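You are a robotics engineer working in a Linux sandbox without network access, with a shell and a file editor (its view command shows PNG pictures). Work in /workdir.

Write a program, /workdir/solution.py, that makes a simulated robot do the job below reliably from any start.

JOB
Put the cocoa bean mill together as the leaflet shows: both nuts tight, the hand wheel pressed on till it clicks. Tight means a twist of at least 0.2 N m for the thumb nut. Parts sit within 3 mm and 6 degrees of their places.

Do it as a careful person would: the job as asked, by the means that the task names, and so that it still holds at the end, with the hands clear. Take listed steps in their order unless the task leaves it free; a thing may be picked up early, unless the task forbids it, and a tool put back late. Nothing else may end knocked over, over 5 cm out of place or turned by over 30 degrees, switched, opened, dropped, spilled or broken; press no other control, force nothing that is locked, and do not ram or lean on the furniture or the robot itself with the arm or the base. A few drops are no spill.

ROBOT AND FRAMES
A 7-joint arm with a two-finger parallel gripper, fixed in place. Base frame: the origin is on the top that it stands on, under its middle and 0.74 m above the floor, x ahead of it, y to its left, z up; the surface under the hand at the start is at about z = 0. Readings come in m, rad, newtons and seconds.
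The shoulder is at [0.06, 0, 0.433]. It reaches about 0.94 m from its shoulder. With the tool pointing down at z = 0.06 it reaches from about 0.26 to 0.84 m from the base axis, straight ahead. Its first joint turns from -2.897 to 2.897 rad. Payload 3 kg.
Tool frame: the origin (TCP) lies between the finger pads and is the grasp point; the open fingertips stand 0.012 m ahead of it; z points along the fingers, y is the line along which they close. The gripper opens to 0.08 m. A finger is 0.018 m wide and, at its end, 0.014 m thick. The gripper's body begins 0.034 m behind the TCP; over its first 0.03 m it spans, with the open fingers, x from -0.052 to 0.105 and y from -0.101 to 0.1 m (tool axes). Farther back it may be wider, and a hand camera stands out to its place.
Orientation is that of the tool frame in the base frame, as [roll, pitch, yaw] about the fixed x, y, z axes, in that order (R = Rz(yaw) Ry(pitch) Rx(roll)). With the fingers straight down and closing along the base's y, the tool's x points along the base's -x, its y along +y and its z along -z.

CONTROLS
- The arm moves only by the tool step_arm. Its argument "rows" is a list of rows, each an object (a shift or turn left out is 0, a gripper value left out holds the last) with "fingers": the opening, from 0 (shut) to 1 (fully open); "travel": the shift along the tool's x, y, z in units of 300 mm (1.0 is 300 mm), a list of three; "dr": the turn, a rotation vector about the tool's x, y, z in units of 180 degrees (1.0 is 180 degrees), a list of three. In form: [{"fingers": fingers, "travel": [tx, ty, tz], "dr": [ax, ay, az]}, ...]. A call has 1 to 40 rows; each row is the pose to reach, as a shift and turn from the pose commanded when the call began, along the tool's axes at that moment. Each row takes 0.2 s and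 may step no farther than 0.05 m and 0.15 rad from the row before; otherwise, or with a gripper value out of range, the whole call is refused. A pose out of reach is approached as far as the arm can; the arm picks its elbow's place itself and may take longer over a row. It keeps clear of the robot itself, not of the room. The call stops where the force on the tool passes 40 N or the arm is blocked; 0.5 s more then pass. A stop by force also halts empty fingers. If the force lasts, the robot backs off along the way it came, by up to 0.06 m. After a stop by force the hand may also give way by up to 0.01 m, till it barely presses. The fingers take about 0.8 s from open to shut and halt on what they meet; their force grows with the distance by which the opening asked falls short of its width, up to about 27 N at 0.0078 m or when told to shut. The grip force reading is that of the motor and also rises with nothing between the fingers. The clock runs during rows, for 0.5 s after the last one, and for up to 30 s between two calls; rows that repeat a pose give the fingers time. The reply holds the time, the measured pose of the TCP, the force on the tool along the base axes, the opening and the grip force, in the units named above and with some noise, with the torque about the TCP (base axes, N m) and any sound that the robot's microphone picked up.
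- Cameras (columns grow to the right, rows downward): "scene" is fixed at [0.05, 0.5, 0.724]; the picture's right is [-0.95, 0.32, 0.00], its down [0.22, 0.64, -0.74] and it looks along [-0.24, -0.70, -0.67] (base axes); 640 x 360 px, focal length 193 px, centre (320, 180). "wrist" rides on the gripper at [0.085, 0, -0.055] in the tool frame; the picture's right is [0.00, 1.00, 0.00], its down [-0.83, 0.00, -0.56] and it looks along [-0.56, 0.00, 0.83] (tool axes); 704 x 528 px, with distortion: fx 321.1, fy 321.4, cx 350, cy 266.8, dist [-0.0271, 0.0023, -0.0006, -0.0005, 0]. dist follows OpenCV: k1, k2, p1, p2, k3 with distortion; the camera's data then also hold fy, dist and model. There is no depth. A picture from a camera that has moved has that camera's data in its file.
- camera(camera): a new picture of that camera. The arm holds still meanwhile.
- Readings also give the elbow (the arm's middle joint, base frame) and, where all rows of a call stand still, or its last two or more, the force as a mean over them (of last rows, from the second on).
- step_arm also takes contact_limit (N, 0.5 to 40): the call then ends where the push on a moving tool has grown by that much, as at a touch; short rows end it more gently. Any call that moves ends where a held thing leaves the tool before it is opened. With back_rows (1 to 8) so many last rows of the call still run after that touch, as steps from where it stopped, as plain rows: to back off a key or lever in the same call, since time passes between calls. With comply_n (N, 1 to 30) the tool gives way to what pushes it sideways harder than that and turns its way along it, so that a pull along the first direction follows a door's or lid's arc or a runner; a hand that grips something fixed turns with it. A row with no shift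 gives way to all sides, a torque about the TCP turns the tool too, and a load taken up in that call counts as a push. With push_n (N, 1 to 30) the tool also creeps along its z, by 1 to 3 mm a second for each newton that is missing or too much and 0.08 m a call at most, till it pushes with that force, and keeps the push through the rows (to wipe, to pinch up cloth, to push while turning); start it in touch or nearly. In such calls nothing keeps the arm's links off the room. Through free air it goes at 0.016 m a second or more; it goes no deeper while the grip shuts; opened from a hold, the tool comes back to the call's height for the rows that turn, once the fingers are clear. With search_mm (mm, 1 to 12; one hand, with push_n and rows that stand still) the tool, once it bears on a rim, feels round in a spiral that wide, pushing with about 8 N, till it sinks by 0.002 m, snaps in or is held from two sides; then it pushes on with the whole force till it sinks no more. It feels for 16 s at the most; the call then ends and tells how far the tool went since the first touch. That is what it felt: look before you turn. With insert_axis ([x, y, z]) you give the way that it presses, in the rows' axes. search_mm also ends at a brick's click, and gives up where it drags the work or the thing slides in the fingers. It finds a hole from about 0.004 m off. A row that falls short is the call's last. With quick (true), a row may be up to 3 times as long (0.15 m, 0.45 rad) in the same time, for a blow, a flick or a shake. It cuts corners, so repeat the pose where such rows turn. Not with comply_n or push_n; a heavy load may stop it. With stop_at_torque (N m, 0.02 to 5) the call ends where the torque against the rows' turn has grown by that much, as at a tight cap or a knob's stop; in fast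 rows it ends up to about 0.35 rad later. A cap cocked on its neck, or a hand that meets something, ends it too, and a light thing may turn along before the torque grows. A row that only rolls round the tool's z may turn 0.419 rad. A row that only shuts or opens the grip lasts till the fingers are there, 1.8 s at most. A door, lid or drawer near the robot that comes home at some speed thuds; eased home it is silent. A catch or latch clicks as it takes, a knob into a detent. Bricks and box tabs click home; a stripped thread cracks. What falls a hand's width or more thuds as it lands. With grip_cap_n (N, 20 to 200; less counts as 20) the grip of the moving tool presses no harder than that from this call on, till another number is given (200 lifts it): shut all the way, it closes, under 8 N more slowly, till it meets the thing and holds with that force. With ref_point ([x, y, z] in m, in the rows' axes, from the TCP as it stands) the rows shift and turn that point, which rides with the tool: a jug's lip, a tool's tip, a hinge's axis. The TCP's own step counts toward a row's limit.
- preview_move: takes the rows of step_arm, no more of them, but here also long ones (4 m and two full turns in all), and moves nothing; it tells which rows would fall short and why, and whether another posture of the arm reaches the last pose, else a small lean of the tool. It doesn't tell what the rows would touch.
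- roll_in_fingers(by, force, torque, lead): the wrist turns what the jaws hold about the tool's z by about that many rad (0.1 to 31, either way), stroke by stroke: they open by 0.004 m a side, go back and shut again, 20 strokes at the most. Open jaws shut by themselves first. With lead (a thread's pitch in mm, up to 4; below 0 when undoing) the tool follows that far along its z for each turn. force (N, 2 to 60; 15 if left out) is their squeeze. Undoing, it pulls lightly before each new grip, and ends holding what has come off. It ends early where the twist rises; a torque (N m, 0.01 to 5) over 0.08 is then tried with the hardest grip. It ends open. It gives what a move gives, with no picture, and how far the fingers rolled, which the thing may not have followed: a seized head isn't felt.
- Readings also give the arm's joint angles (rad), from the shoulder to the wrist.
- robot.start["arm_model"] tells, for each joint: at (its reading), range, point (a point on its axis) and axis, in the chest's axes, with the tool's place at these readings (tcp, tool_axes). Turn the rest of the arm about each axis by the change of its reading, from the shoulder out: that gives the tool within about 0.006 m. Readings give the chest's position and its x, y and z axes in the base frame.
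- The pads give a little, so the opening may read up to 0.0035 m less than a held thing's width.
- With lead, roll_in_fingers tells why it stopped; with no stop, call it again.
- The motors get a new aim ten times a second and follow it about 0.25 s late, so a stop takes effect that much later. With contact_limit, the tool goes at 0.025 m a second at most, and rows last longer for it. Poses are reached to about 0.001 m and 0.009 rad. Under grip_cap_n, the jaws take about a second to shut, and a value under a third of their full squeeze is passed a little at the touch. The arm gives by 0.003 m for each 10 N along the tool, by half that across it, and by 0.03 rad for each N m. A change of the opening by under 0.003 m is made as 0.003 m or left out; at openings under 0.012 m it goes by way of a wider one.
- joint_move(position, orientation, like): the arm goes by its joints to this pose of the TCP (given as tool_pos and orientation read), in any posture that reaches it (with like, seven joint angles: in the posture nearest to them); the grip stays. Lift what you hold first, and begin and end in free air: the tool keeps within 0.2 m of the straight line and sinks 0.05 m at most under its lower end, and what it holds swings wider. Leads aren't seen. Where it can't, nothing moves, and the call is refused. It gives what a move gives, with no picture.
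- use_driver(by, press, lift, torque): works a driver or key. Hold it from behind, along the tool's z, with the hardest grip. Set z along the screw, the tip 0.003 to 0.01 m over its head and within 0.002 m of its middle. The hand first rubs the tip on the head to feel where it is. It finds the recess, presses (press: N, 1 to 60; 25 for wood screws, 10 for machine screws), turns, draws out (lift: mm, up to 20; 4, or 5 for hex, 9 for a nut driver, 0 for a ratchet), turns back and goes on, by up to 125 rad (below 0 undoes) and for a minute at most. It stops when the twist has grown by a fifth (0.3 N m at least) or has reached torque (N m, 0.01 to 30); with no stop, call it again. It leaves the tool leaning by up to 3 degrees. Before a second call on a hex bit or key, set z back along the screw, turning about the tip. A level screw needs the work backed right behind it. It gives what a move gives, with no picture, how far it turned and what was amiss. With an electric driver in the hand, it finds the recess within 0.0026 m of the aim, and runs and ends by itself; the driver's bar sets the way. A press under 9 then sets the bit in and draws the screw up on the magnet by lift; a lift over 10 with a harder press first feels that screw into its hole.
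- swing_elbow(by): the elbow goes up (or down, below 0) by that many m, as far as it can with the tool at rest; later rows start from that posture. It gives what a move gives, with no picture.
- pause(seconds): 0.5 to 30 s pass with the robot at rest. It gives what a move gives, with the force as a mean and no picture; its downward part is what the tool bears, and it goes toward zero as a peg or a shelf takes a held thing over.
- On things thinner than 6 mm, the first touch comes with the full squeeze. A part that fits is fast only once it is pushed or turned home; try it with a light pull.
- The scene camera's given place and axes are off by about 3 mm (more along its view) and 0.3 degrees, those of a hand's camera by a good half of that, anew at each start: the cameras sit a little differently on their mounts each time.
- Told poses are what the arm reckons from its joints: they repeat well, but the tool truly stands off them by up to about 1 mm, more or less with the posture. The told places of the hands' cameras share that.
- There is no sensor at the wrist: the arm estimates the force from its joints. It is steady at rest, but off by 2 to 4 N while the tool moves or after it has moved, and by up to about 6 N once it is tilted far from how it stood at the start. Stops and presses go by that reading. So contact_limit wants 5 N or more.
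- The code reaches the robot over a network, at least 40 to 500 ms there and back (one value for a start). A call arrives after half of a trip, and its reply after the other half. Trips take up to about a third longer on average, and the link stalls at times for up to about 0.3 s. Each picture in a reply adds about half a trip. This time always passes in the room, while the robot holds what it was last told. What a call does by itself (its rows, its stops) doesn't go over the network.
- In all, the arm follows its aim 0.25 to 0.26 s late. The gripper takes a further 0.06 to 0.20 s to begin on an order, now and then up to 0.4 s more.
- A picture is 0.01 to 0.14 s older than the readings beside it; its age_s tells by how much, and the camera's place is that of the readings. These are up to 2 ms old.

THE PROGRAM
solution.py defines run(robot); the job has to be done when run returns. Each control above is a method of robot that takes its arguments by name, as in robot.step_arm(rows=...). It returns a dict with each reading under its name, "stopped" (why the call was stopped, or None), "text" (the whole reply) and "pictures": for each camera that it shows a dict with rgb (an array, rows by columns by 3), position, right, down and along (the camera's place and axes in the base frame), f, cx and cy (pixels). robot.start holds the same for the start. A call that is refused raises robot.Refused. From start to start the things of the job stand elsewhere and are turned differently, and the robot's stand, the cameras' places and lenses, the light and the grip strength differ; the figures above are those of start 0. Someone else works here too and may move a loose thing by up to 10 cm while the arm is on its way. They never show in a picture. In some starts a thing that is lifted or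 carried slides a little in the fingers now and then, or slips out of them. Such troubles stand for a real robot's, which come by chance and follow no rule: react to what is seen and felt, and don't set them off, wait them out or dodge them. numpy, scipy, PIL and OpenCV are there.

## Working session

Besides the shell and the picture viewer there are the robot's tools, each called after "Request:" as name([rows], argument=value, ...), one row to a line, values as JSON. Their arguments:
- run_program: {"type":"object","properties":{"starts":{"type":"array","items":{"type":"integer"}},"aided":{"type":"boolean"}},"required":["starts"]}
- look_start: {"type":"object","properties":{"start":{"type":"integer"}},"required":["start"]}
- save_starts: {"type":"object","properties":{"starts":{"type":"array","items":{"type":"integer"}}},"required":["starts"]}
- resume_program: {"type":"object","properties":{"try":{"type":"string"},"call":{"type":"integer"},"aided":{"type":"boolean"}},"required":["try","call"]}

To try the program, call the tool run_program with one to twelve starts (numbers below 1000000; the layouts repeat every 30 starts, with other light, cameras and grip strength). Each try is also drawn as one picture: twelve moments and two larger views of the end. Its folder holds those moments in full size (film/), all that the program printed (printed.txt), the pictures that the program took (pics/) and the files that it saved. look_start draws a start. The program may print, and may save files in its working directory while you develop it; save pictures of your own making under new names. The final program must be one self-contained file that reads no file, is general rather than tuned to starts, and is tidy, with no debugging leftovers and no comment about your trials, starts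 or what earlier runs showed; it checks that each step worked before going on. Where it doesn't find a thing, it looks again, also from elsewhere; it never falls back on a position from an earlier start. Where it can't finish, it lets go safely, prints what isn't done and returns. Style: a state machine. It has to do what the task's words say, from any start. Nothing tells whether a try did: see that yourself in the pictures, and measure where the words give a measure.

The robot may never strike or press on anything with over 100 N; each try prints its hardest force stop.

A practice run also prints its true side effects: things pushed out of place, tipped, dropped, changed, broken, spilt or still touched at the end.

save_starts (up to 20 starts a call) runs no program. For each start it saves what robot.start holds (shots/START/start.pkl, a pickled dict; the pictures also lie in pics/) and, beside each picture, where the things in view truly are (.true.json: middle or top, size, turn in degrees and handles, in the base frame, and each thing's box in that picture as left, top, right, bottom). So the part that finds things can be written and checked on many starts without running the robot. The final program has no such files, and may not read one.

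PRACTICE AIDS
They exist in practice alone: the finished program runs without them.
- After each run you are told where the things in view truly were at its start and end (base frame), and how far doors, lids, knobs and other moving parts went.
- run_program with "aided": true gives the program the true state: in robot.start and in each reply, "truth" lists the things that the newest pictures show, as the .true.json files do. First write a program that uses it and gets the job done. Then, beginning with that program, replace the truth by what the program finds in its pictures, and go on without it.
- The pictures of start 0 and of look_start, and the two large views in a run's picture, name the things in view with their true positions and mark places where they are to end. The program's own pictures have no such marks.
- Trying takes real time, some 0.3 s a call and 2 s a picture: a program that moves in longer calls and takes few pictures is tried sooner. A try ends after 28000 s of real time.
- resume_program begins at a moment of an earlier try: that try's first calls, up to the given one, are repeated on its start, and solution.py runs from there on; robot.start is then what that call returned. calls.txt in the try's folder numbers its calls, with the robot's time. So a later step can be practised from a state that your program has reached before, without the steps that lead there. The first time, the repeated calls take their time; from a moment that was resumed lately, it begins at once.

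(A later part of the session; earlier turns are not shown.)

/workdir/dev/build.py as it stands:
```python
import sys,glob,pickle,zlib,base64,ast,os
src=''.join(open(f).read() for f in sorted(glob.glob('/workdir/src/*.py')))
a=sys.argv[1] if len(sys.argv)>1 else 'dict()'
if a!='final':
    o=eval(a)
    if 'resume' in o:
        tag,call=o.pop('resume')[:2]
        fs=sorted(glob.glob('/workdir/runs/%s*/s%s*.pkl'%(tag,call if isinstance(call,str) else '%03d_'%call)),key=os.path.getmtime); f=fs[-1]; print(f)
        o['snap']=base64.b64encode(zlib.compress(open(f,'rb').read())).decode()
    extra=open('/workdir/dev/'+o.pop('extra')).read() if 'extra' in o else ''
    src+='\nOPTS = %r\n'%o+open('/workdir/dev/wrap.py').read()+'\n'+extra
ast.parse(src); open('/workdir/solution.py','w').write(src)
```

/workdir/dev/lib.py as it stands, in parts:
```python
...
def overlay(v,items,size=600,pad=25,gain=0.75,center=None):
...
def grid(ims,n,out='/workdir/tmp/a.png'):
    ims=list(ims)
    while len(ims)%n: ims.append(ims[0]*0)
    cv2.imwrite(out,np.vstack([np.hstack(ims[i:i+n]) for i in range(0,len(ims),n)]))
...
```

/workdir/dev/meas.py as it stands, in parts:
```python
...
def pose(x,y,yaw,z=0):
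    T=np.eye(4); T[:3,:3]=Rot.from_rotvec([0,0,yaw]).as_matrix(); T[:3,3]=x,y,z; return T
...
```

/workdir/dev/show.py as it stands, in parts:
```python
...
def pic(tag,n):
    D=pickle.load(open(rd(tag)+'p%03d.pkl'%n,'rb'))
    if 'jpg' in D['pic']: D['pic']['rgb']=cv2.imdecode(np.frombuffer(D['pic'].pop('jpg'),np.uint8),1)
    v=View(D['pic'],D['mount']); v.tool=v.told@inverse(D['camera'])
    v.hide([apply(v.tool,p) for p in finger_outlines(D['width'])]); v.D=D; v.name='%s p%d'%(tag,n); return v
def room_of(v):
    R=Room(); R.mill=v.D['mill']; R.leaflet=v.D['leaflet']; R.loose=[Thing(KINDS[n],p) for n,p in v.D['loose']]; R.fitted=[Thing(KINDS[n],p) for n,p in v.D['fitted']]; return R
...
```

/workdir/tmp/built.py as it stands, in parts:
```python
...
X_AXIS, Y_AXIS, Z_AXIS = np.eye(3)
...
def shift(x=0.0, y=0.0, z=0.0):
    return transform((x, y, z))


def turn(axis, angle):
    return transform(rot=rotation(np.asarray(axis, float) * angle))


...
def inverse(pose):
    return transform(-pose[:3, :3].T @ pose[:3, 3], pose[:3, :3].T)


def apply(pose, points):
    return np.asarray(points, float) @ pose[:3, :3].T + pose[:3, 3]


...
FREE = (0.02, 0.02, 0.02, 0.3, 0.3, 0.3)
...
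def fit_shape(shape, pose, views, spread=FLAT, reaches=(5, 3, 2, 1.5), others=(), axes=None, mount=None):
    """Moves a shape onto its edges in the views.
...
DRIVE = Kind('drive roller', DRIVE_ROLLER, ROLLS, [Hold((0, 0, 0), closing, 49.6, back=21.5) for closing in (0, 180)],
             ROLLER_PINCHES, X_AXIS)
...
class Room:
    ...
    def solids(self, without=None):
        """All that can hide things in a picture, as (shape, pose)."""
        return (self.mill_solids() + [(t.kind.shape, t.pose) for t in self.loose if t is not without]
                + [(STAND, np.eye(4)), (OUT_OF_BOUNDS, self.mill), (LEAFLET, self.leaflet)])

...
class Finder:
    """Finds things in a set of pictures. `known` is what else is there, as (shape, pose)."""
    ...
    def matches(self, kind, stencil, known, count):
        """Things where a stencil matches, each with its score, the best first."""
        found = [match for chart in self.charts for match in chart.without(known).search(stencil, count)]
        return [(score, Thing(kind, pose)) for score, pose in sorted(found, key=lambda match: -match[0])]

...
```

View /workdir/tmp/a.png

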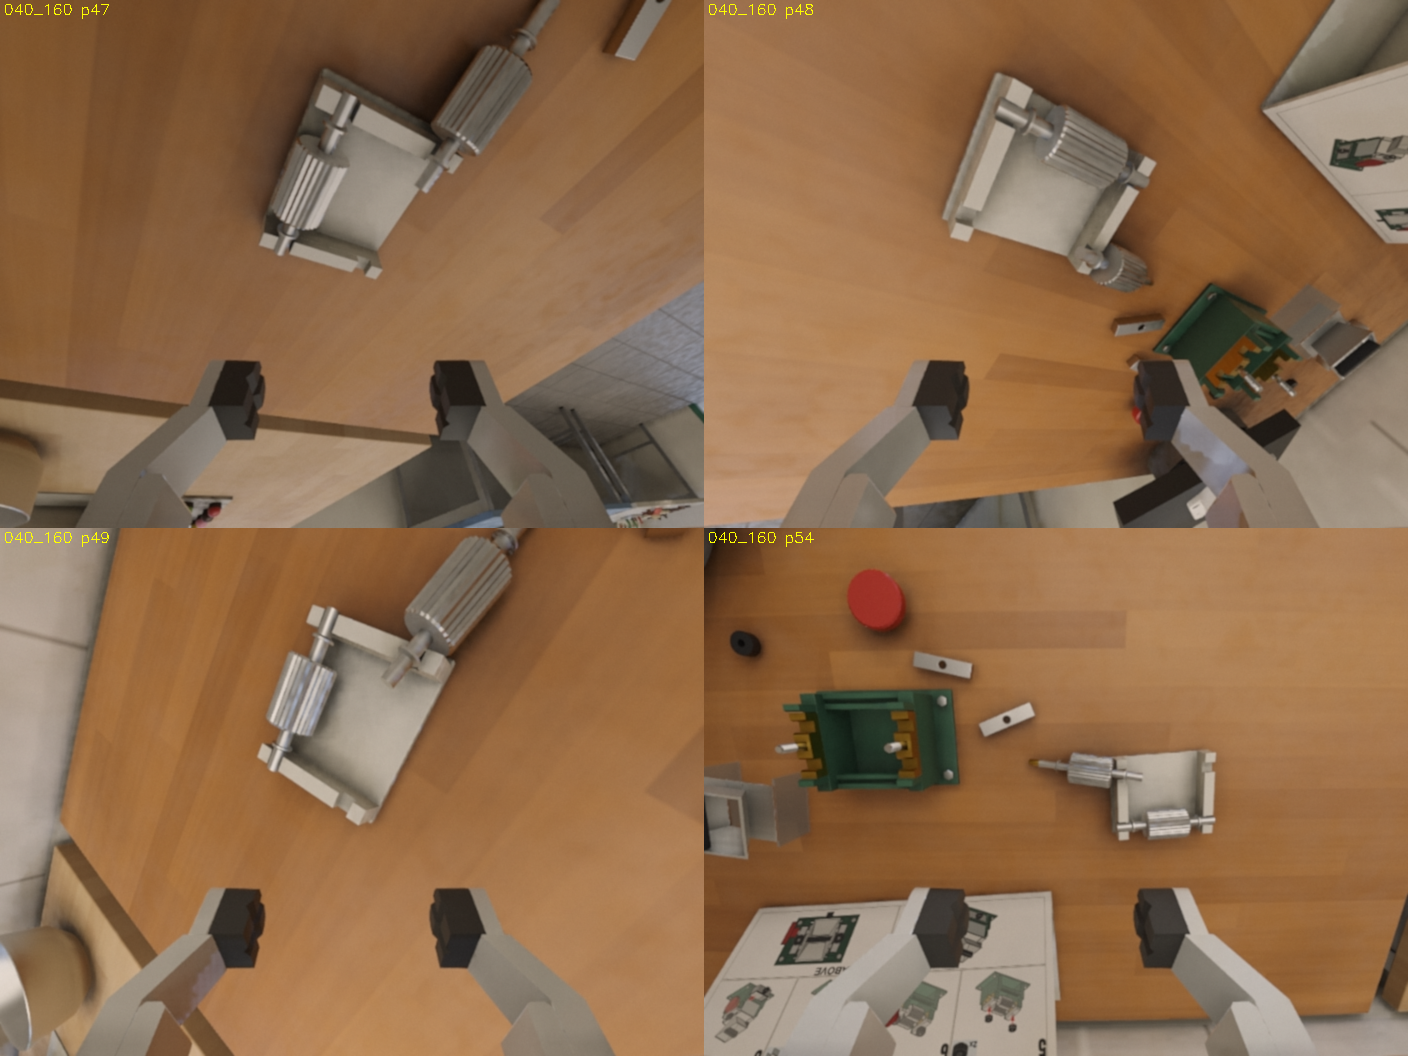

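```bash
cd /workdir && cat src/e_find.py; grep -v "refit\|#[0-9]* [jp]" runs/040_start160/log.txt | sed -n '/^\[search\]/,$p' | cut -c1-160 | head -30
```

```text
# --------------------------------------------------------------------------
# Finding things that stand on the table
# --------------------------------------------------------------------------

# Each hue's stretch in (log red/green, log green/blue), measured from the table's wood.
HUES = {WOOD: ((-0.09, -0.17), (0.06, 0.1)), STEEL: ((-0.35, -0.5), (-0.27, -0.4)), BRASS: ((-0.2, 0.24), (-0.03, 0.8)),
        RED: ((0.15, -0.43), (0.85, -0.3)), GREEN: ((-0.5, -0.33), (-0.95, -0.15))}


def colour_shares(view):
    """For each pixel, how far it has each of the colours: (rows, columns, 6)."""
    level = np.log(cv2.GaussianBlur(view.rgb.astype(np.float32), (0, 0), 0.8) + 4)
    hue = level[..., :2] - level[..., 1:]
    wooden = (hue[..., 0] > 0.2) & (hue[..., 1] > 0.3) & (hue[..., 1] < 0.75) & view.free
    wood = np.median(level[wooden], 0) if wooden.mean() > 0.02 else np.log([160, 112, 65], dtype=np.float32)
    hue -= wood[:2] - wood[1:]
    shares = np.zeros(hue.shape[:2] + (6,), np.float32)
    for colour, (a, b) in HUES.items():
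        along, off = np.subtract(b, a, dtype=np.float32), hue - np.float32(a)
        off -= np.clip(off @ along / (along @ along), 0, 1)[..., None] * along
        shares[..., colour] = np.exp(-np.linalg.norm(off, axis=2) / 0.03)
    shares /= shares.sum(2, keepdims=True) + 1e-30
    light = level[..., 1] - wood[1]
    shares[..., BLACK] = shares[..., STEEL] * np.clip((0.25 - light) / 0.4, 0, 1)
    shares[..., STEEL] *= np.clip((light + 0.75) / 0.35, 0, 1)
    return shares


def colour_match(shape, pose, view, others):
    """How far the pixels at which a shape should show have its colours, from 0 to 1."""
    corners = np.clip(view.project(apply(pose, shape.corners)), 0, (view.width, view.height))
    pixels = np.stack(np.meshgrid(*np.linspace(corners.min(0), corners.max(0), 30).T), -1).reshape(-1, 2)
    rays = view.rays(pixels)
    casts = [s.cast(apply(inverse(p), view.eye), rays @ p[:3, :3]) for s, p in [(shape, pose), *others]]
    depths, colours = np.array([cast[0] for cast in casts]), casts[0][2]
    own = np.isfinite(depths[0]) & (depths.argmin(0) == 0) & view.shows(pixels)
    columns, rows = pixels[own].astype(int).T
    return colour_shares(view)[rows, columns, colours[own]].mean() if own.any() else 0.0


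class Stencil:
    """Spots and edges that a shape shows from above when it lies in a given way."""

    def __init__(self, shape, lie, turns=2 * np.pi, keep=lambda points: points[:, 2] > -1):
        """`lie` is the shape's pose on the table; it looks the same after every `turns` rad about the vertical."""
        self.lie, self.turns = lie, turns
        corners, back = apply(self.lie, shape.corners), inverse(self.lie)
        low, high = corners.min(0)[:2] - 0.012, corners.max(0)[:2] + 0.012
        grid = np.stack(np.meshgrid(*(np.arange(a, b, 0.002) for a, b in zip(low, high)), [0.0]), -1)[:, :, 0]
        top = np.array([0, 0, 30.0])
        depth, _, colours = shape.cast(apply(back, top), (grid.reshape(-1, 3) - top) @ back[:3, :3].T)
        hit = np.isfinite(depth)
        spots = grid.reshape(-1, 3) + np.where(hit, 1 - depth, 0)[:, None] * top
        outside = cv2.distanceTransform((~hit).reshape(grid.shape[:2]).astype(np.uint8), cv2.DIST_L2, 3).ravel()
        colours = np.where(hit, colours, np.where((outside > 2.2) & (outside < 5), WOOD, -1))
        colours[~keep(spots)] = -1
        main = np.bincount(colours[colours > WOOD]).argmax()
        chosen, weights = [], []
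        for colour in np.unique(colours[colours >= 0]):
            own = np.flatnonzero(colours == colour)
            count = min(len(own), 70 if colour in (WOOD, main) else 15)
            chosen.append(np.random.default_rng(0).choice(own, count, replace=False))
            weights.append(np.full(count, (1.0 if colour in (WOOD, main) else min(0.6, len(own) / 50)) / count))
        chosen, weights = np.concatenate(chosen), np.concatenate(weights)
        self.main, self.spots, self.colours = main, spots[chosen], colours[chosen]
        self.weights = weights / weights.sum()
        self.radius = np.linalg.norm(self.spots[:, :2], axis=1).max()
        ends, share, _ = shape.edge_samples(apply(back, top + (0.01, 0.02, 0)), self.radius / 14)
        a, b = corners[ends[:, 0]], corners[ends[:, 1]]
        points = a + share[:, None] * (b - a)
        level = (np.abs(unit(b - a)[:, 2]) < 0.9) & keep(points)
        self.edges, self.normals = points[level], np.arctan2(b[level, 0] - a[level, 0], a[level, 1] - b[level, 1])


class Chart:
    """A view laid flat on the table, as colour shares and edge directions."""

    CELL, REACH = 0.002, 1.5

    def __init__(self, view):
        self.view = view
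        self.size = int(2 * min(self.REACH * view.eye[2], 0.6) / self.CELL)
        self.origin = view.eye[:2] - self.size * self.CELL / 2
        axis = np.arange(self.size) * self.CELL
        points = np.stack(np.meshgrid(self.origin[0] + axis, self.origin[1] + axis, [0.0]), -1)[:, :, 0]
        pixels = view.project(points)
        seen = view.shows(pixels) & (unit(points - view.eye) @ view.pose[:3, 2] > 0.55)
        shares = colour_shares(view)
        shares = np.dstack([view.sample(pixels, np.ascontiguousarray(shares[..., i:i + 3])) for i in (0, 3)])
        flat = np.log(view.sample(pixels) + 10)
        dx, dy = (cv2.Sobel(flat, cv2.CV_32F, *order) / 8 for order in ((1, 0), (0, 1)))
        doubled = np.dstack([np.sum(dx * dx - dy * dy, 2), np.sum(2 * dx * dy, 2)])
        doubled /= np.linalg.norm(doubled, axis=2, keepdims=True) + 0.006
        self.layers = np.dstack([shares, cv2.GaussianBlur(doubled, (0, 0), 0.8)]) * seen[..., None]
        self.layers[[0, -1]] = self.layers[:, [0, -1]] = 0

    def cast_down(self, points):
        """The cells on which points appear."""
        eye = self.view.eye
        scale = eye[2] / np.maximum(eye[2] - points[..., 2:], 0.01)
        return (eye[:2] + (points[..., :2] - eye[:2]) * scale - self.origin) / self.CELL

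    def without(self, things):
        """A copy in which the given (shape, pose) pairs are blanked."""
        blank = np.zeros((self.size, self.size), np.uint8)
        for shape, pose in things:
            for piece in shape.pieces:
                cells = self.cast_down(apply(pose, piece))
                cv2.fillConvexPoly(blank, cv2.convexHull(np.round(cells).astype(np.int32)), 1)
        chart = copy.copy(self)
        chart.layers = self.layers.copy()
        chart.layers[blank > 0] = np.eye(8)[WOOD] * 0.7
        return chart

    def cells(self, places, points):
        """Where in the flattened layers points fall when they are put at each of the places (x, y, yaw)."""
        eye = self.view.eye
        scale = (eye[2] / np.maximum(eye[2] - points[:, 2], 0.01) / self.CELL).astype(np.float32)
        weights = np.c_[places[:, :2] - eye[:2], np.cos(places[:, 2]), np.sin(places[:, 2])].astype(np.float32)
        x, y, one, nil = points[:, 0], points[:, 1], np.ones(len(points)), np.zeros(len(points))
        column, row = (np.clip(weights @ (np.float32(terms) * scale) + (self.size / 2 + 0.5), 0, self.size - 1)
                       .astype(np.int32) for terms in ([one, nil, x, -y], [nil, one, y, x]))
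        return (row * self.size + column) * 8

    def colour_scores(self, stencil, places, thin=1):
        weights = np.float32(stencil.weights[::thin] / stencil.weights[::thin].sum())
        return self.layers.take(self.cells(places, stencil.spots[::thin]) + stencil.colours[::thin]) @ weights

    def scores(self, stencil, places):
        """How well the stencil matches at the places, up to about 1."""
        cells, angle = self.cells(places, stencil.edges), np.float32(2 * (stencil.normals + places[:, 2:]))
        edge = self.layers.take(cells + 6) * np.cos(angle) + self.layers.take(cells + 7) * np.sin(angle)
        return 0.65 * self.colour_scores(stencil, places) + 0.6 * edge.mean(1)

    def polish(self, stencil, places, step):
        """The best place near the given ones, which are about a step apart, as (score, pose)."""
        moves = np.array(list(itertools.product((0, -1, 1), repeat=3))) * (step, step, 1.5 * step / stencil.radius)
        scores = self.scores(stencil, places)
        for share in (0.5, 0.25, 0.12):
            places = (places[np.argsort(-scores)[:16], None] + share * moves).reshape(-1, 3)
            scores = self.scores(stencil, places)
        return scores.max(), flat_pose(*places[scores.argmax()]) @ stencil.lie

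    def search(self, stencil, count=45):
        """The likely places for a stencil, as (score, pose)."""
        step = float(np.clip(stencil.radius / 9, 0.003, 0.012))
        axis = np.arange(0, self.size * self.CELL, step)
        places = np.stack(np.meshgrid(self.origin[0] + axis, self.origin[1] + axis, [0.0]), -1).reshape(-1, 3)
        height = stencil.spots[stencil.colours == stencil.main, 2].mean()
        middle = self.cells(places, np.array([[0, 0, height]]))[:, 0] // 8
        for colour, reach, least in ((stencil.main, 0.4, 0.15), (WOOD, 1.2, 0.2)):
            size = 2 * int(reach * stencil.radius / self.CELL) + 1
            keep = cv2.blur(self.layers[..., colour], (size, size)).take(middle) > least
            places, middle = places[keep], middle[keep]
        yaws = np.arange(0, max(stencil.turns, 1e-6), 1.5 * step / stencil.radius)
        places = (places[:, None] + yaws[:, None] * Z_AXIS).reshape(-1, 3)
        found = []
        if len(places):
            batches = np.array_split(places, len(places) // 2000 + 1)
            scores = np.concatenate([self.colour_scores(stencil, batch, thin=2) for batch in batches])
            while len(found) < count and scores.max() > 0.5:
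                close = np.linalg.norm(places[:, :2] - places[scores.argmax(), :2], axis=1) < 0.6 * stencil.radius
                found.append(self.polish(stencil, places[close][np.argsort(-scores[close])[:200]], step))
                scores[close] = 0
        return found


[search] drive roller t=213 #121 real 250 
   leads ['[-335.9   68.8    9.9]']
[inspect] drive roller t=213 #121 real 250 
[search] drive roller t=231 #132 real 269 
   leads []
[choose] drive roller t=331 #187 real 353 no drive roller was found
[search] drive roller t=331 #187 real 353 
   leads ['[-335.9   68.8    9.9]']
[inspect] drive roller t=331 #187 real 353 
[search] drive roller t=346 #196 real 369 
   leads []
[choose] drive roller t=440 #251 real 447 no drive roller was found
[search] drive roller t=440 #251 real 447 
   leads ['[-335.9   68.8    9.9]']
[inspect] drive roller t=440 #251 real 447 
[search] drive roller t=456 #260 real 461 
   leads []
[choose] drive roller t=550 #315 real 537 no drive roller was found
[give_up] drive roller t=550 #315 real 537 
Not done: drive roller, idle roller, left clamp bar, right clamp bar, left thumb nut, right thumb nut, hand wheel, bean hopper, nib pan ().
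```

```bash
cd /workdir && cat src/c_view.py
```

```text
# --------------------------------------------------------------------------
# Pictures, and fitting shapes to their edges
# --------------------------------------------------------------------------

class View:
    """A picture with its camera's data. `mount` corrects the camera's told place."""

    def __init__(self, picture, mount=None):
        self.rgb = np.ascontiguousarray(picture['rgb'])
        self.height, self.width = self.rgb.shape[:2]
        u, _, vt = np.linalg.svd(np.c_[picture['right'], picture['down'], picture['along']])
        self.told = transform(picture['position'], u @ vt)
        self.focal = np.array([picture['f'], picture.get('fy', picture['f'])])
        self.centre = np.array([picture['cx'], picture['cy']]) - 0.5
        self.dist = np.array(picture.get('dist', np.zeros(5)), float)
        self.tone = cv2.GaussianBlur(self.rgb.astype(np.float32), (0, 0), 0.6)
        self.tone *= 128 / np.percentile(self.tone.max(2), 60)
        self.free = np.ones((self.height, self.width), bool)
        self.remount(np.zeros(6) if mount is None else mount)

    def remount(self, mount):
        self.pose = self.told @ twist(mount)
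        self.eye = self.pose[:3, 3]

    def hide(self, pieces):
        """Masks out convex pieces, each given by its corners."""
        mask = self.free.astype(np.uint8)
        for piece in pieces:
            cv2.fillConvexPoly(mask, cv2.convexHull(np.round(self.project(piece)).astype(np.int32)), 0)
        self.free = cv2.erode(mask, np.ones((5, 5))) > 0

    def project_local(self, points):
        x, y = (points[..., i] / np.maximum(points[..., 2], 1e-3) for i in (0, 1))
        k1, k2, p1, p2, k3 = self.dist
        r = np.minimum(x * x + y * y, 4.0)
        gain = 1 + r * (k1 + r * (k2 + r * k3))
        x, y = x * gain + 2 * p1 * x * y + p2 * (r + 2 * x * x), y * gain + 2 * p2 * x * y + p1 * (r + 2 * y * y)
        return np.stack([x, y], -1) * self.focal + self.centre

    def project(self, points):
        return self.project_local(apply(inverse(self.pose), points))

    def rays(self, pixels):
        matrix = np.array([[self.focal[0], 0, self.centre[0]], [0, self.focal[1], self.centre[1]], [0, 0, 1]])
        flat = cv2.undistortPoints(np.asarray(pixels, float).reshape(-1, 1, 2), matrix, self.dist)[:, 0]
        return np.c_[flat, np.ones(len(flat))] @ self.pose[:3, :3].T

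    def shows(self, pixels, margin=3):
        u, v = pixels[..., 0], pixels[..., 1]
        inside = (u > margin) & (u < self.width - 1 - margin) & (v > margin) & (v < self.height - 1 - margin)
        return inside & self.free[np.clip(v, 0, self.height - 1).astype(int), np.clip(u, 0, self.width - 1).astype(int)]

    def sample(self, pixels, image=None):
        image = self.tone if image is None else image
        grid = pixels.reshape(len(pixels), -1, 2).astype(np.float32)
        values = cv2.remap(image, grid[..., 0], grid[..., 1], cv2.INTER_LINEAR, borderMode=cv2.BORDER_REPLICATE)
        return values.reshape(pixels.shape[:-1] + image.shape[2:])


class Edges:
    """The edges that a shape at a pose should show in a view, less those hidden by other things."""

    def __init__(self, shape, pose, view, others=(), step=3.0):
        self.view = view
        eye = apply(inverse(pose), view.eye)
        spacing = step * np.linalg.norm(eye - (shape.low + shape.high) / 2) / view.focal[0]
        ends, share, outline = shape.edge_samples(eye, spacing)
        a, b = shape.corners[ends[:, 0]], shape.corners[ends[:, 1]]
        points = a + share[:, None] * (b - a)
        placed = apply(pose, points)
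        keep = view.shows(view.project(placed)) & ((placed - view.eye) @ view.pose[:3, 2] > 0.02)
        for other, other_pose in others:
            if keep.any():
                back = inverse(other_pose)
                other_eye = apply(back, view.eye)
                rays = apply(back, placed[keep]) - other_eye
                keep[keep] = other.cast(other_eye, rays)[0] > 1 - MM / np.linalg.norm(rays, axis=1)
        self.ends, self.share, self.outline = ends[keep], share[keep], outline[keep]
        self.points, self.tangents, self.trust = points[keep], unit(b - a)[keep], shape.trust[ends[keep, 0]]

    def place(self, pose):
        placed = apply(pose, self.points)
        self.pixels = self.view.project(placed)
        self.along = unit(self.view.project(placed + self.tangents @ pose[:3, :3].T * 1e-4) - self.pixels)
        self.across = self.along[:, ::-1] * (1, -1)

    def measure(self, pose, reach):
        """Finds the picture's edge within `reach` pixels across each sample; gives its offset and strength."""
        self.place(pose)
        offsets = np.arange(-reach - 1.0, reach + 1.01, 0.5)
        grid = (self.pixels[:, None, None] + offsets[None, :, None, None] * self.across[:, None, None]
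                + np.array([-1.0, 0.0, 1.0])[None, None, :, None] * self.along[:, None, None])
        profile = self.view.sample(grid).mean(2)
        slope = np.linalg.norm(profile[:, 2:] - profile[:, :-2], axis=2)
        left, mid, right = slope[:, :-2], slope[:, 1:-1], slope[:, 2:]
        offsets = offsets[2:-2]
        worth = np.sqrt(mid) * ((mid >= left) & (mid > right)) * np.exp(-0.5 * (offsets / (0.7 * reach)) ** 2)
        at = np.arange(len(mid)), worth.argmax(1)
        fine = 0.25 * (left[at] - right[at]) / np.minimum(left[at] - 2 * mid[at] + right[at], -1e-6)
        self.offset = offsets[at[1]] + np.clip(fine, -0.25, 0.25)
        self.strength = np.where(worth[at] > 0, np.clip((mid[at] - 2.0) / 10.0, 0, 1), 0)
        self.found = self.pixels + self.offset[:, None] * self.across

    def contrast(self, poses):
        """How much the picture changes across the samples, from 0 to 1, at each of many poses."""
        placed = self.points @ poses[:, :3, :3].transpose(0, 2, 1) + poses[:, None, :3, 3]
        pixels = self.view.project(placed)
        change = self.view.sample(pixels + 1.5 * self.across) - self.view.sample(pixels - 1.5 * self.across)
        return np.minimum(np.linalg.norm(change, axis=2) / 25, 1) @ self.trust / self.trust.sum()

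    def misses(self, camera_from_shape):
        pixels = self.view.project_local(apply(camera_from_shape, self.points))
        return np.sum((pixels - self.found) * self.across, 1)


class Fit:
    """A shape's pose as fitted to pictures, and the share of its edge samples that the pictures bear out."""

    def __init__(self, pose, score, samples, mount=None):
        self.pose, self.score, self.samples, self.mount = pose, score, samples, mount

    def evidence(self):
        """How many more samples the pictures bear out than they would by chance."""
        return self.samples * (self.score - 0.35)


FLAT = (0.02, 0.02, 0, 0, 0, 0.3)
FREE = (0.02, 0.02, 0.02, 0.3, 0.3, 0.3)
POSTURE_SPREAD = (0.001, 0.001, 0.0006, 0.002, 0.002, 0.003)
MOUNT_SPREAD = np.array([1.5 * MM] * 3 + [0.003] * 3)


def fit_shape(shape, pose, views, spread=FLAT, reaches=(5, 3, 2, 1.5), others=(), axes=None, mount=None):
    """Moves a shape onto its edges in the views.

    `spread` tells how far the pose may be off along and about the `axes` (0 holds that axis); these are the
    base's at the shape's origin unless given. Given a `mount`, the camera's place on the hand is fitted as well.
    """
    axes = shift(*pose[:3, 3]) if axes is None else axes
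    local = inverse(axes) @ pose
    spread = np.r_[spread, np.zeros(6) if mount is None else MOUNT_SPREAD]
    free = np.flatnonzero(spread)
    state = np.r_[np.zeros(6), np.zeros(6) if mount is None else mount]

    def misses(x):
        cameras = [e.view.pose if mount is None else e.view.told @ twist(x[6:]) for e in edges]
        return np.concatenate([e.misses(inverse(c) @ axes @ twist(x) @ local) for e, c in zip(edges, cameras)])

    for reach in reaches:
        edges = [e for e in (Edges(shape, pose, view, others) for view in views) if len(e.points) > 5]
        if not edges:
            return Fit(pose, 0.0, 0, mount)
        for e in edges:
            e.measure(pose, reach)
        strength = np.concatenate([e.strength * np.where(e.outline | (reach < 5), 1.0, 0.15) for e in edges])
        trust = np.concatenate([e.trust for e in edges])
        miss = misses(state)
        jac = np.stack([(misses(state + 1e-5 * np.eye(12)[i]) - miss) / 1e-5 for i in free], 1)
        step, prior = np.zeros(len(free)), 2.0 / spread[free] ** 2
        for scale in (1.0, 0.6, 0.4, 0.3, 0.3, 0.3):
            weight = trust * strength / (1 + ((miss + jac @ step) / (scale * reach + 0.15)) ** 2) ** 2
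            step = -np.linalg.solve(jac.T @ (jac * weight[:, None]) + np.diag(prior),
                                    jac.T @ (weight * miss) + prior * state[free])
        state[free] += step
        pose = axes @ twist(state) @ local
        if mount is not None:
            for view in views:
                view.remount(state[6:])
    score = np.average(strength * (np.abs(miss + jac @ step) < 0.5 * reaches[-1]), weights=trust)
    return Fit(pose, score, len(miss), None if mount is None else state[6:])


def search_shape(shape, pose, view, ranges, spread, others=(), axes=None, favour=0.04):
    """Like fit_shape, but it also tries a grid of shifts and turns, given as six lists of values.

    One of those has to score better than the given pose by `favour`.
    """
    axes = shift(*pose[:3, 3]) if axes is None else axes
    grid = np.array(list(itertools.product(*ranges)), float)
    moves = np.tile(np.eye(4), (len(grid), 1, 1))
    moves[:, :3, :3], moves[:, :3, 3] = Rotation.from_rotvec(grid[:, 3:]).as_matrix(), grid[:, :3]
    poses, seeds = axes @ moves @ inverse(axes) @ pose, [pose]
    edges = Edges(shape, pose, view, others, step=6.0)
    if len(edges.points) > 5:
        edges.place(pose)
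        contrast = np.concatenate([edges.contrast(batch) for batch in np.array_split(poses, len(poses) // 3000 + 1)])
        pitch = np.array([np.ptp(values) / max(len(values) - 1, 1) + 1e-9 for values in ranges])
        for _ in range(5):
            seeds.append(poses[contrast.argmax()])
            contrast[np.all(np.abs(grid - grid[contrast.argmax()]) < 1.5 * pitch, axis=1)] = 0
    fits = [fit_shape(shape, seed, [view], spread, (3, 2.5, 2, 1.5), others, axes) for seed in seeds]
    return max(fits, key=lambda fit: fit.score + favour * (fit is fits[0]))


def span(low, high, step):
    return np.arange(low, high + step / 2, step)
```

```bash
cd /workdir/dev && export OMP_NUM_THREADS=1 OPENBLAS_NUM_THREADS=1; cat lib.py; cat > t160.py <<'E'
from show import *
tag='040_160'
for n in range(50,66):
    v=pic(tag,n); R=room_of(v); F=Finder([v]); M=inverse(R.mill)
    ms=[m for st in DRIVE.stencils for m in F.matches(DRIVE,st,R.solids(),12)]
    ms.sort(key=lambda m:-m[0])
    print(n,[(round(float(s),2),np.round(apply(M,t.middle)*1e3).tolist()) for s,t in ms[:3]])
print(len(DRIVE.stencils),[np.round(s.lie,3)[2] for s in DRIVE.stencils])
vs=[pic(tag,n) for n in (47,48,49)]; R=room_of(vs[0]); M=inverse(R.mill)
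print([(t.kind.name,np.round(apply(M,t.pose[:3,3])*1e3).tolist()) for t in R.loose])
F=Finder(vs)
best=None
for tilt in (0.1,0.2,0.25,0.3):
  for yaw in (-0.2,-0.15,-0.1):
    seed=R.mill@shift(-0.256,0.033,0.024)@turn(Z_AXIS,yaw)@turn(Y_AXIS,tilt)
    f=fit_shape(DRIVE.shape,seed,vs,FREE,(9,7,4,2.5,1.5),R.solids())
    P=M@f.pose
    print(round(f.score,2),f.samples,np.round(P[:3,3]*1e3,1),np.round(P[:3,0],2))
    if best is None or f.score>best.score: best=f
grid([overlay(v,[(DRIVE.shape,best.pose)],size=450,pad=40) for v in vs+[pic(tag,54)]],2)
E
python3 t160.py
```

```text
import glob, pickle, json, os, sys
_src=''.join(open(f).read() for f in sorted(glob.glob('/workdir/src/*.py')))
open('/workdir/tmp/built.py','w').write(_src)
exec(compile(_src,'/workdir/tmp/built.py','exec'))
np.set_printoptions(suppress=True,precision=4,linewidth=170)
def load(path,mount=None):
    v=View(pickle.load(open(path+'.pkl','rb'))['pic'],mount); v.name=path.split('/')[-1]; return v
def fingers_mask(v):
    m=np.ones((528,704),np.uint8)
    cv2.fillPoly(m,[np.array([[0,528],[0,470],[160,345],[228,345],[242,400],[220,445],[150,528]]),np.array([[704,528],[704,470],[540,345],[472,345],[458,400],[480,445],[550,528]]),np.array([[0,505],[704,505],[704,528],[0,528]])],0)
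    v.free=m>0
def overlay(v,items,size=600,pad=25,gain=0.75,center=None):
    E=[]
    for sh,T in items:
        e=Edges(sh,T,v,[o for o in items if o[0] is not sh or o[1] is not T],step=1.5); e.place(T); E.append(e.pixels)
    P=np.vstack(E)
    if len(P)==0: P=np.array([[0,0],[704,528.]])
    Q=E[0] if len(E[0]) else P
    c=(Q.min(0)+Q.max(0))/2; h=(Q.max(0)-Q.min(0)).max()/2+pad; s=size/(2*h)
    M=np.array([[s,0,size/2-s*c[0]],[0,s,size/2-s*c[1]]])
    im=cv2.warpAffine((255*(v.rgb[...,::-1]/255.)**gain).astype(np.uint8),M,(size,size),flags=cv2.INTER_CUBIC)
    for p in P@M[:,:2].T+M[:,2]: cv2.circle(im,(int(p[0]*16),int(p[1]*16)),12,(255,0,255),-1,cv2.LINE_AA,4)
    cv2.putText(im,getattr(v,'name',''),(3,14),0,0.5,(0,255,255),1)
    return im
def grid(ims,n,out='/workdir/tmp/a.png'):
    ims=list(ims)
    while len(ims)%n: ims.append(ims[0]*0)
    cv2.imwrite(out,np.vstack([np.hstack(ims[i:i+n]) for i in range(0,len(ims),n)]))
def dimfit(build,dims,free,T,views,mount=None,fitmount=False,posefree=(0,1,5),reaches=(5,4,3,2,2,1.5,1.5),others=(),verbose=True):
    """build(dims)->(solids,lines)"""
    mount=np.zeros(6) if mount is None else mount.copy(); dims=dict(dims)
    for reach in reaches:
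        for v in views: v.remount(mount)
        so,li=build(dims); sh=Shape({STEEL:so},li); E=[Edges(sh,T,v,others) for v in views]; E=[e for e in E if len(e.points)]
        for e in E: e.measure(T,reach)
        def res(x):
            d=dict(dims); 
            for k,dx in zip(free,x[12:]): d[k]+=dx*1000
            so,li=build(d); C=np.vstack(list(so)+list(li))*MM; out=[]
            for e in E:
                e.points=C[e.ends[:,0]]+e.share[:,None]*(C[e.ends[:,1]]-C[e.ends[:,0]])
                out.append(e.misses(inverse(e.view.told@twist(mount+x[6:12]))@T@twist(x[:6])))
            return np.concatenate(out)
        n=12+len(free); act=list(posefree)+(list(range(6,12)) if fitmount else [])+list(range(12,n))
        x=np.zeros(n); r0=res(x); J=np.stack([(res(np.eye(n)[i]*1e-5)-r0)/1e-5 for i in act],1)
        st=np.concatenate([e.strength for e in E]); dx=np.zeros(len(act))
        for it in range(8):
            r=r0+J@dx; w=st/(1+(r/(reach*0.25))**2)**2
            H=J.T@(J*w[:,None])+np.eye(len(act))*2e5*np.array([1 if (i<3 or 6<=i<9 or i>=12) else 0.002 for i in act])
            dx=-np.linalg.solve(H,J.T@(w*r0))
        x[act]=dx; T=T@twist(x[:6]); mount+=x[6:12]
        for k,d in zip(free,x[12:]): dims[k]+=d*1000
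    for v in views: v.remount(mount)
    if verbose: print('inl %.2f rms %.2f'%(np.mean((abs(r)<0.7)*st),np.sqrt(np.sum(w*r*r)/w.sum())),'pose',T[:3,3],np.degrees(rotvec_of(T)),'mount',mount[:3]*1000,np.degrees(mount[3:]),{k:round(float(dims[k]),2) for k in free})
    return dims,T,mount
def rundir(s): 
    return sorted(glob.glob('/workdir/runs/01[0-3]_start%d'%s))[-1]+'/'
def loadv(path,mount=None):
    D=pickle.load(open(path,'rb')); v=View(D['pic'],mount); v.name=path.split('/')[-2][4:]+' '+path.split('/')[-1][:-4]
    v.hide([apply(D['pose'],p) for p in finger_outlines(D['width'])]); v.D=D; return v
def truth_of(s):
    T={}
    lists=[pickle.load(open(f,'rb'))['truth'] for f in glob.glob(rundir(s)+'[sc]?.pkl')]+[json.load(open(f))['things'] for f in glob.glob('/workdir/shots/%d/pics/*.true.json'%s)]
    for L in lists:
        for t in L: T[(t['name'],round(t['centre'][0],2),round(t['centre'][1],2))]=t
    return list(T.values())
50 [(0.53, [-239.0, 36.0, 18.0])]
51 [(0.51, [-240.0, 38.0, 18.0])]
52 [(0.54, [-242.0, 34.0, 18.0])]
53 []
54 [(0.53, [-245.0, 38.0, 18.0])]
55 []
56 [(0.51, [-246.0, 33.0, 18.0])]
57 []
58 [(0.48, [-240.0, 39.0, 18.0])]
59 []
60 [(0.47, [-244.0, 37.0, 18.0])]
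61 []
62 [(0.45, [-254.0, 32.0, 18.0])]
63 []
64 []
65 []
1 [array([0.   , 0.   , 1.   , 0.018])]
[('bean hopper', [165.0, 75.0, 0.0]), ('nib pan', [423.0, 66.0, 0.0]), ('hand wheel', [-13.0, -149.0, 0.0]), ('clamp bar', [-75.0, -84.0, 0.0]), ('clamp bar', [-146.0, -21.0, 0.0]), ('thumb nut', [415.0, -62.0, 0.0]), ('thumb nut', [152.0, -110.0, 0.0]), ('roller rest', [-336.0, 69.0, 0.0]), ('idle roller', [-339.0, 101.0, 27.0])]
0.18 665 [-257.3   34.5   26.9] [ 0.97 -0.17 -0.18]
0.15 649 [-257.7   34.1   26.1] [ 0.98 -0.13 -0.11]
0.15 638 [-255.2   33.1   19.4] [ 0.99 -0.05 -0.12]
0.16 666 [-256.4   33.2   24.3] [ 0.95 -0.19 -0.22]
0.18 647 [-256.8   35.1   25.1] [ 0.96 -0.16 -0.21]
0.22 648 [-257.    34.5   25.6] [ 0.98 -0.06 -0.21]
0.16 678 [-255.6   32.4   23.1] [ 0.95 -0.21 -0.25]
0.22 653 [-255.5   34.2   25.3] [ 0.94 -0.12 -0.3 ]
0.22 635 [-256.7   33.3   23.8] [ 0.97 -0.07 -0.23]
0.26 668 [-254.8   32.4   22.3] [ 0.92 -0.16 -0.35]
0.27 668 [-254.7   32.4   22.3] [ 0.92 -0.16 -0.35]
0.21 642 [-256.3   33.3   23.8] [ 0.96 -0.09 -0.26]
```

View /workdir/tmp/a.png

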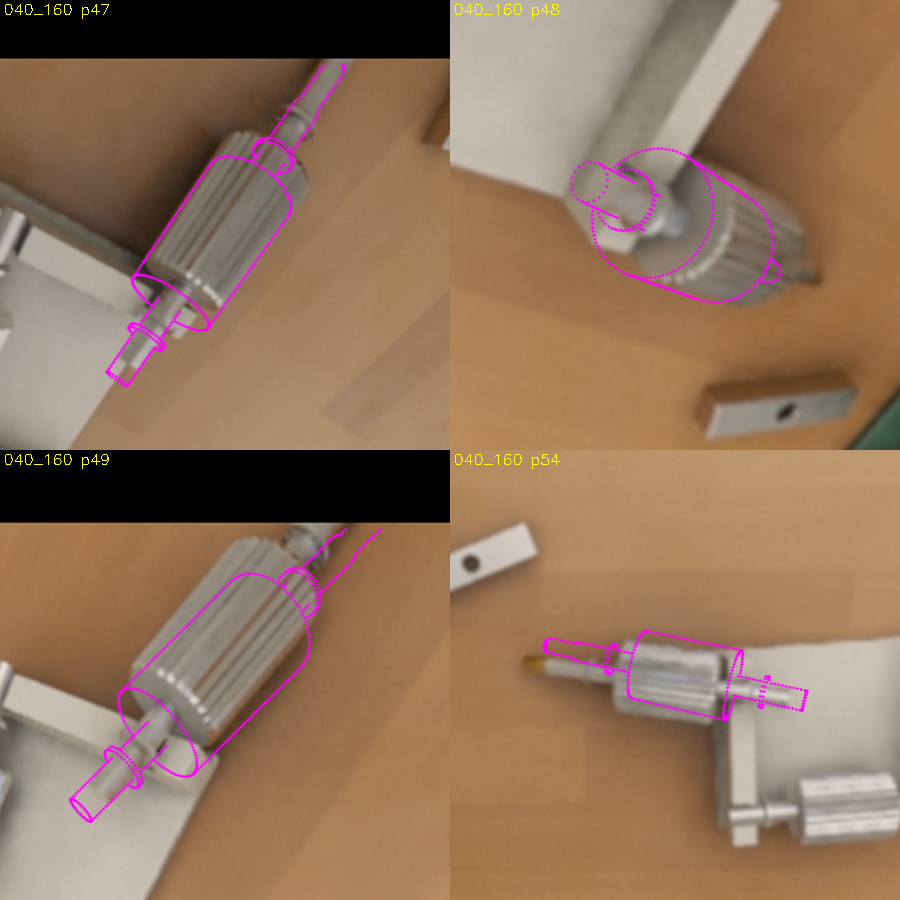

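```bash
cd /workdir/dev && export OMP_NUM_THREADS=1 OPENBLAS_NUM_THREADS=1; cat > t160.py <<'E'
from show import *
import time
tag='040_160'
vs=[pic(tag,n) for n in (47,48,49)]; R=room_of(vs[0]); M=inverse(R.mill)
best=None
t=time.time()
for x in (-0.242,-0.246,-0.25):
 for tilt in (0.1,0.2,0.3):
  for yaw in (-0.2,-0.1,0):
    seed=R.mill@shift(x,0.033,0.022)@turn(Z_AXIS,yaw)@turn(Y_AXIS,tilt)
    f=fit_shape(DRIVE.shape,seed,vs,FREE,(9,7,4,2.5,1.5),R.solids())
    P=M@f.pose
    print(round(f.score,2),f.samples,np.round(P[:3,3]*1e3,1),np.round(P[:3,0],2))
    if best is None or f.score>best.score: best=f
print(time.time()-t)
grid([overlay(v,[(DRIVE.shape,best.pose)],size=450,pad=40) for v in vs+[pic(tag,54)]],2)
E
python3 t160.py | sort -r | head -8; sed -n '/^ROLLER_STEEL/,+8p' ../src/d_parts.py; cat ../src/b_shape.py | sed -n '/^class Shape/,$p'
```

```text
1.8848319053649902
0.53 655 [-245.9   34.5   24.1] [ 0.96 -0.1  -0.27]
0.51 648 [-245.9   34.5   24.1] [ 0.96 -0.1  -0.27]
0.51 647 [-245.9   34.5   24.1] [ 0.96 -0.1  -0.27]
0.5 655 [-245.9   34.4   24.2] [ 0.96 -0.1  -0.27]
0.5 647 [-245.9   34.5   24.1] [ 0.96 -0.1  -0.27]
0.42 661 [-246.4   33.5   22.7] [ 0.95 -0.12 -0.3 ]
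0.41 660 [-246.5   33.5   22.7] [ 0.95 -0.12 -0.3 ]
ROLLER_STEEL = [lying(solid) for solid in [rod(17.8, -24.8, 24.8), rod(5, -60, 60, sides=20)]
                + mirrored([rod(8, 39.5, 41, sides=20)], 2)]
IDLE_ROLLER = Shape({STEEL: ROLLER_STEEL}, rough=1)
DRIVE_ROLLER = Shape({STEEL: ROLLER_STEEL,
                      BRASS: [lying(np.vstack([rod(4, 60, 76.6, sides=20), ring(2.8, 78, sides=20)]))]}, rough=1)
WHEEL = Shape({RED: [np.vstack([rod(28.75, 15.8, 27, sides=48), ring(26.8, 29, sides=48)]), rod(12, 0, 15.8)]},
              [ring(4.1, 0, sides=20)])
HOPPER = Shape({
    STEEL: mirrored([box(-41.7, 41.7, 42.3, 45, 0, 55.3)], 1)
class Shape:
    """Convex solids by their colour, and closed lines on their faces, all given by corner points in mm.

    The first `rough` solids stand for the thing only roughly, and their edges count for little.
    """

    def __init__(self, coloured, lines=(), rough=0):
        solids = [solid for group in coloured.values() for solid in group]
        self.colours = np.array([colour for colour, group in coloured.items() for _ in group])
        self.pieces = [solid * MM for solid in solids]
        self.corners = np.vstack(list(solids) + list(lines)) * MM
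        self.trust = np.where(np.arange(len(self.corners)) < sum(map(len, solids[:rough])), 0.1, 1.0)
        planes, self.first_plane, edges, volumes, base = [], [], [], [], 0
        for solid in solids:
            self.first_plane.append(len(planes))
            hull = ConvexHull(solid * MM)
            volumes.append(hull.volume)
            keys = [tuple(np.round(e, 5) + 0.0) for e in hull.equations]
            planes += [hull.equations[keys.index(k)] for k in dict.fromkeys(keys)]
            for i, neighbours in enumerate(hull.neighbors):
                for j in neighbours:
                    if i < j and hull.equations[i, :3] @ hull.equations[j, :3] < 0.9999:
                        a, b = set(hull.simplices[i]) & set(hull.simplices[j])
                        edges.append((base + a, base + b, *hull.equations[i, :3], *hull.equations[j, :3], 0))
            base += len(solid)
        for line in lines:
            edges += [(base + i, base + (i + 1) % len(line), 0, 0, 1, 0, 0, 1, 1) for i in range(len(line))]
            base += len(line)
        edges = np.array(edges, float)
        self.planes = np.array(planes)
        self.ends = edges[:, :2].astype(int)
        self.faces = edges[:, 2:8].reshape(-1, 2, 3)
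        self.drawn = edges[:, 8] > 0
        self.sharp = np.sum(self.faces[:, 0] * self.faces[:, 1], 1) < 0.92
        self.low, self.high = self.corners.min(0), self.corners.max(0)
        self.centre = np.average([piece.mean(0) for piece in self.pieces], axis=0, weights=volumes)
        self.radius = np.linalg.norm(self.corners - self.centre, axis=1).max()
        self.boxes = Boxes.around(solids)

    def cast(self, eye, rays):
        """How many ray lengths from the eye each ray first meets the shape, with the normal and colour there."""
        slope = rays @ self.planes[:, :3].T
        slope[np.abs(slope) < 1e-12] = 1e-12
        t = -(self.planes[:, :3] @ eye + self.planes[:, 3]) / slope
        entering = np.where(slope < 0, t, -np.inf)
        enter = np.maximum.reduceat(entering, self.first_plane, axis=1)
        leave = np.minimum.reduceat(np.where(slope > 0, t, np.inf), self.first_plane, axis=1)
        depth = np.where((enter < leave) & (enter > 0), enter, np.inf).min(1)
        face = np.argmax(entering == depth[:, None], axis=1)
        solid = np.searchsorted(self.first_plane, face, side='right') - 1
        return depth, self.planes[face, :3] * np.isfinite(depth)[:, None], self.colours[solid]

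    def edge_samples(self, eye, spacing):
        """Samples (corner, corner, share between) of the edges that can be seen from the eye."""
        a, b = self.corners[self.ends[:, 0]], self.corners[self.ends[:, 1]]
        facing = np.einsum('efk,ek->ef', self.faces, eye - a) > 0
        shown = self.drawn | (facing[:, 0] != facing[:, 1]) | (self.sharp & facing[:, 0])
        ends = self.ends[shown]
        counts = np.maximum(1, np.round(np.linalg.norm(b - a, axis=1)[shown] / spacing)).astype(int)
        edge = np.repeat(np.arange(len(ends)), counts)
        share = (np.arange(len(edge)) - np.repeat(np.cumsum(counts) - counts, counts) + 0.5) / counts[edge]
        a, b = self.corners[ends[edge, 0]], self.corners[ends[edge, 1]]
        rays = a + share[:, None] * (b - a) - eye
        aside = unit(np.cross(rays, b - a)) * 0.15 * MM
        near, near_face, _ = self.cast(eye, rays + aside)
        far, far_face, _ = self.cast(eye, rays - aside)
        slack = 1.5 * MM / np.linalg.norm(rays, axis=1)
        near, far = np.minimum(near, 9.0), np.minimum(far, 9.0)
        crease = (np.sum(near_face * far_face, 1) < 0.92) | (np.abs(near - far) > 2 * slack)
        keep = (np.maximum(near, far) > 1 - slack) & (crease | self.drawn[shown][edge])
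        outline = np.maximum(near, far) == 9.0
        return ends[edge[keep]], share[keep], outline[keep]
```

View /workdir/tmp/a.png

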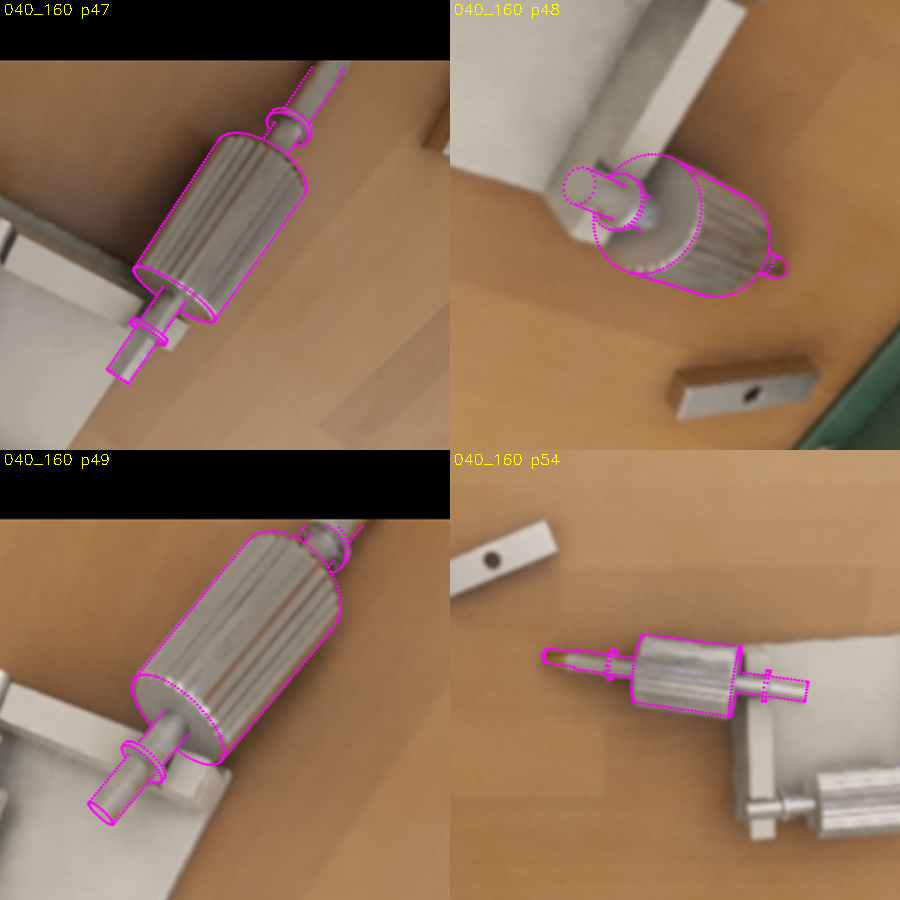

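```bash
cd /workdir && ls dev; ls runs | sed 's/_start.*//' | sort | uniq -c | tr '\n' ' '; df -h . | tail -1; grep -c "^\[inspect\]" runs/*/log.txt | grep -v ":0" | tr '\n' ' '; cat dev/snap.py; cat src/z*.py 2>/dev/null | head -5; cat build.sh
```

```text
blk.py
build.py
cal0.py
cands.py
cands2.py
cands3.py
col.py
det1.py
det2.py
det3.py
det4.py
ed.py
events.py
exp2.py
exp3.py
explib.py
far1.py
fit_frame.py
fit_parts.py
fit_parts2.py
hard.py
ident.py
kin.py
lay2.py
lay3.py
layouts.py
lib.py
meas.py
mill1.py
mont.py
negs.py
o2.py
o3.py
plan1.py
plan2.py
plan3.py
plot.py
qs.py
qs2.py
qs3.py
rest1.py
rest2.py
seats.py
show.py
snap.py
surv2.py
survey.py
t1.py
t101.py
t103.py
t160.py
t2.py
t3.py
t4.py
t83.py
tilt.py
wrap.py
x1.py
x_roll.py
      1 002       1 004       1 005       1 006       1 007       1 008       1 009       2 010      12 011       9 012       8 013       1 014       1 015       1 016       1 017       1 018       4 019      10 020      12 021      12 022       1 023       1 024      12 025      12 026      12 027       1 028      12 029      12 030       1 031       1 032       1 033       1 034      12 035       1 036       1 037       1 038       6 039      12 040 /dev/vda        252G  9.3G   72G  12% /
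runs/021_start60/log.txt:3 runs/021_start61/log.txt:15 runs/021_start63/log.txt:3 runs/021_start64/log.txt:5 runs/021_start65/log.txt:8 runs/021_start66/log.txt:5 runs/021_start67/log.txt:4 runs/021_start68/log.txt:1 runs/021_start69/log.txt:4 runs/021_start70/log.txt:6 runs/021_start71/log.txt:2 runs/022_start70/log.txt:2 runs/022_start72/log.txt:1 runs/022_start73/log.txt:2 runs/022_start74/log.txt:1 runs/022_start75/log.txt:3 runs/022_start76/log.txt:3 runs/022_start77/log.txt:3 runs/022_start81/log.txt:3 runs/023_start81/log.txt:15 runs/024_start81/log.txt:2 runs/025_start100/log.txt:1 runs/025_start83/log.txt:8 runs/025_start85/log.txt:1 runs/025_start86/log.txt:1 runs/025_start87/log.txt:1 runs/025_start88/log.txt:2 runs/025_start90/log.txt:1 runs/025_start92/log.txt:1 runs/025_start93/log.txt:1 runs/027_start101/log.txt:2 runs/027_start103/log.txt:1 runs/027_start113/log.txt:4 runs/027_start115/log.txt:1 runs/027_start117/log.txt:1 runs/027_start119/log.txt:2 runs/027_start120/log.txt:1 runs/027_start122/log.txt:2 runs/028_start103/log.txt:1 runs/029_start123/log.txt:2 runs/029_start125/log.txt:2 runs/029_start126/log.txt:1 runs/029_start127/log.txt:6 runs/029_start129/log.txt:1 runs/029_start130/log.txt:1 runs/029_start133/log.txt:3 runs/029_start134/log.txt:1 runs/030_start133/log.txt:2 runs/030_start135/log.txt:2 runs/030_start137/log.txt:1 runs/030_start139/log.txt:2 runs/030_start140/log.txt:1 runs/030_start143/log.txt:1 runs/030_start145/log.txt:2 runs/035_start143/log.txt:2 runs/035_start146/log.txt:1 runs/035_start147/log.txt:5 runs/035_start150/log.txt:1 runs/035_start152/log.txt:2 runs/035_start154/log.txt:2 runs/035_start155/log.txt:4 runs/035_start156/log.txt:1 runs/040_start102/log.txt:1 runs/040_start157/log.txt:6 runs/040_start159/log.txt:4 runs/040_start160/log.txt:3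 runs/040_start162/log.txt:2 runs/040_start163/log.txt:1 runs/040_start164/log.txt:1 runs/040_start165/log.txt:1 runs/040_start166/log.txt:1 runs/040_start167/log.txt:2 from show import *
exec(open('/workdir/dev/wrap.py').read().split('class Spy')[0].replace("np.set_printoptions(suppress=True, precision=1, linewidth=200)",""))
class Spy: pass
def snap(tag,name):
    S=pickle.load(open(glob.glob(rd(tag)+'s%s*.pkl'%name)[0],'rb')); j=unplain(S['job'],{}); DEV['job']=j
    fresh=leaflet_steps(); j.steps[:]=[[f for f in fresh if f.name==s.name][0] for s in j.steps]; return j
#!/bin/bash
cd /workdir && python3 dev/build.py "$@"
```

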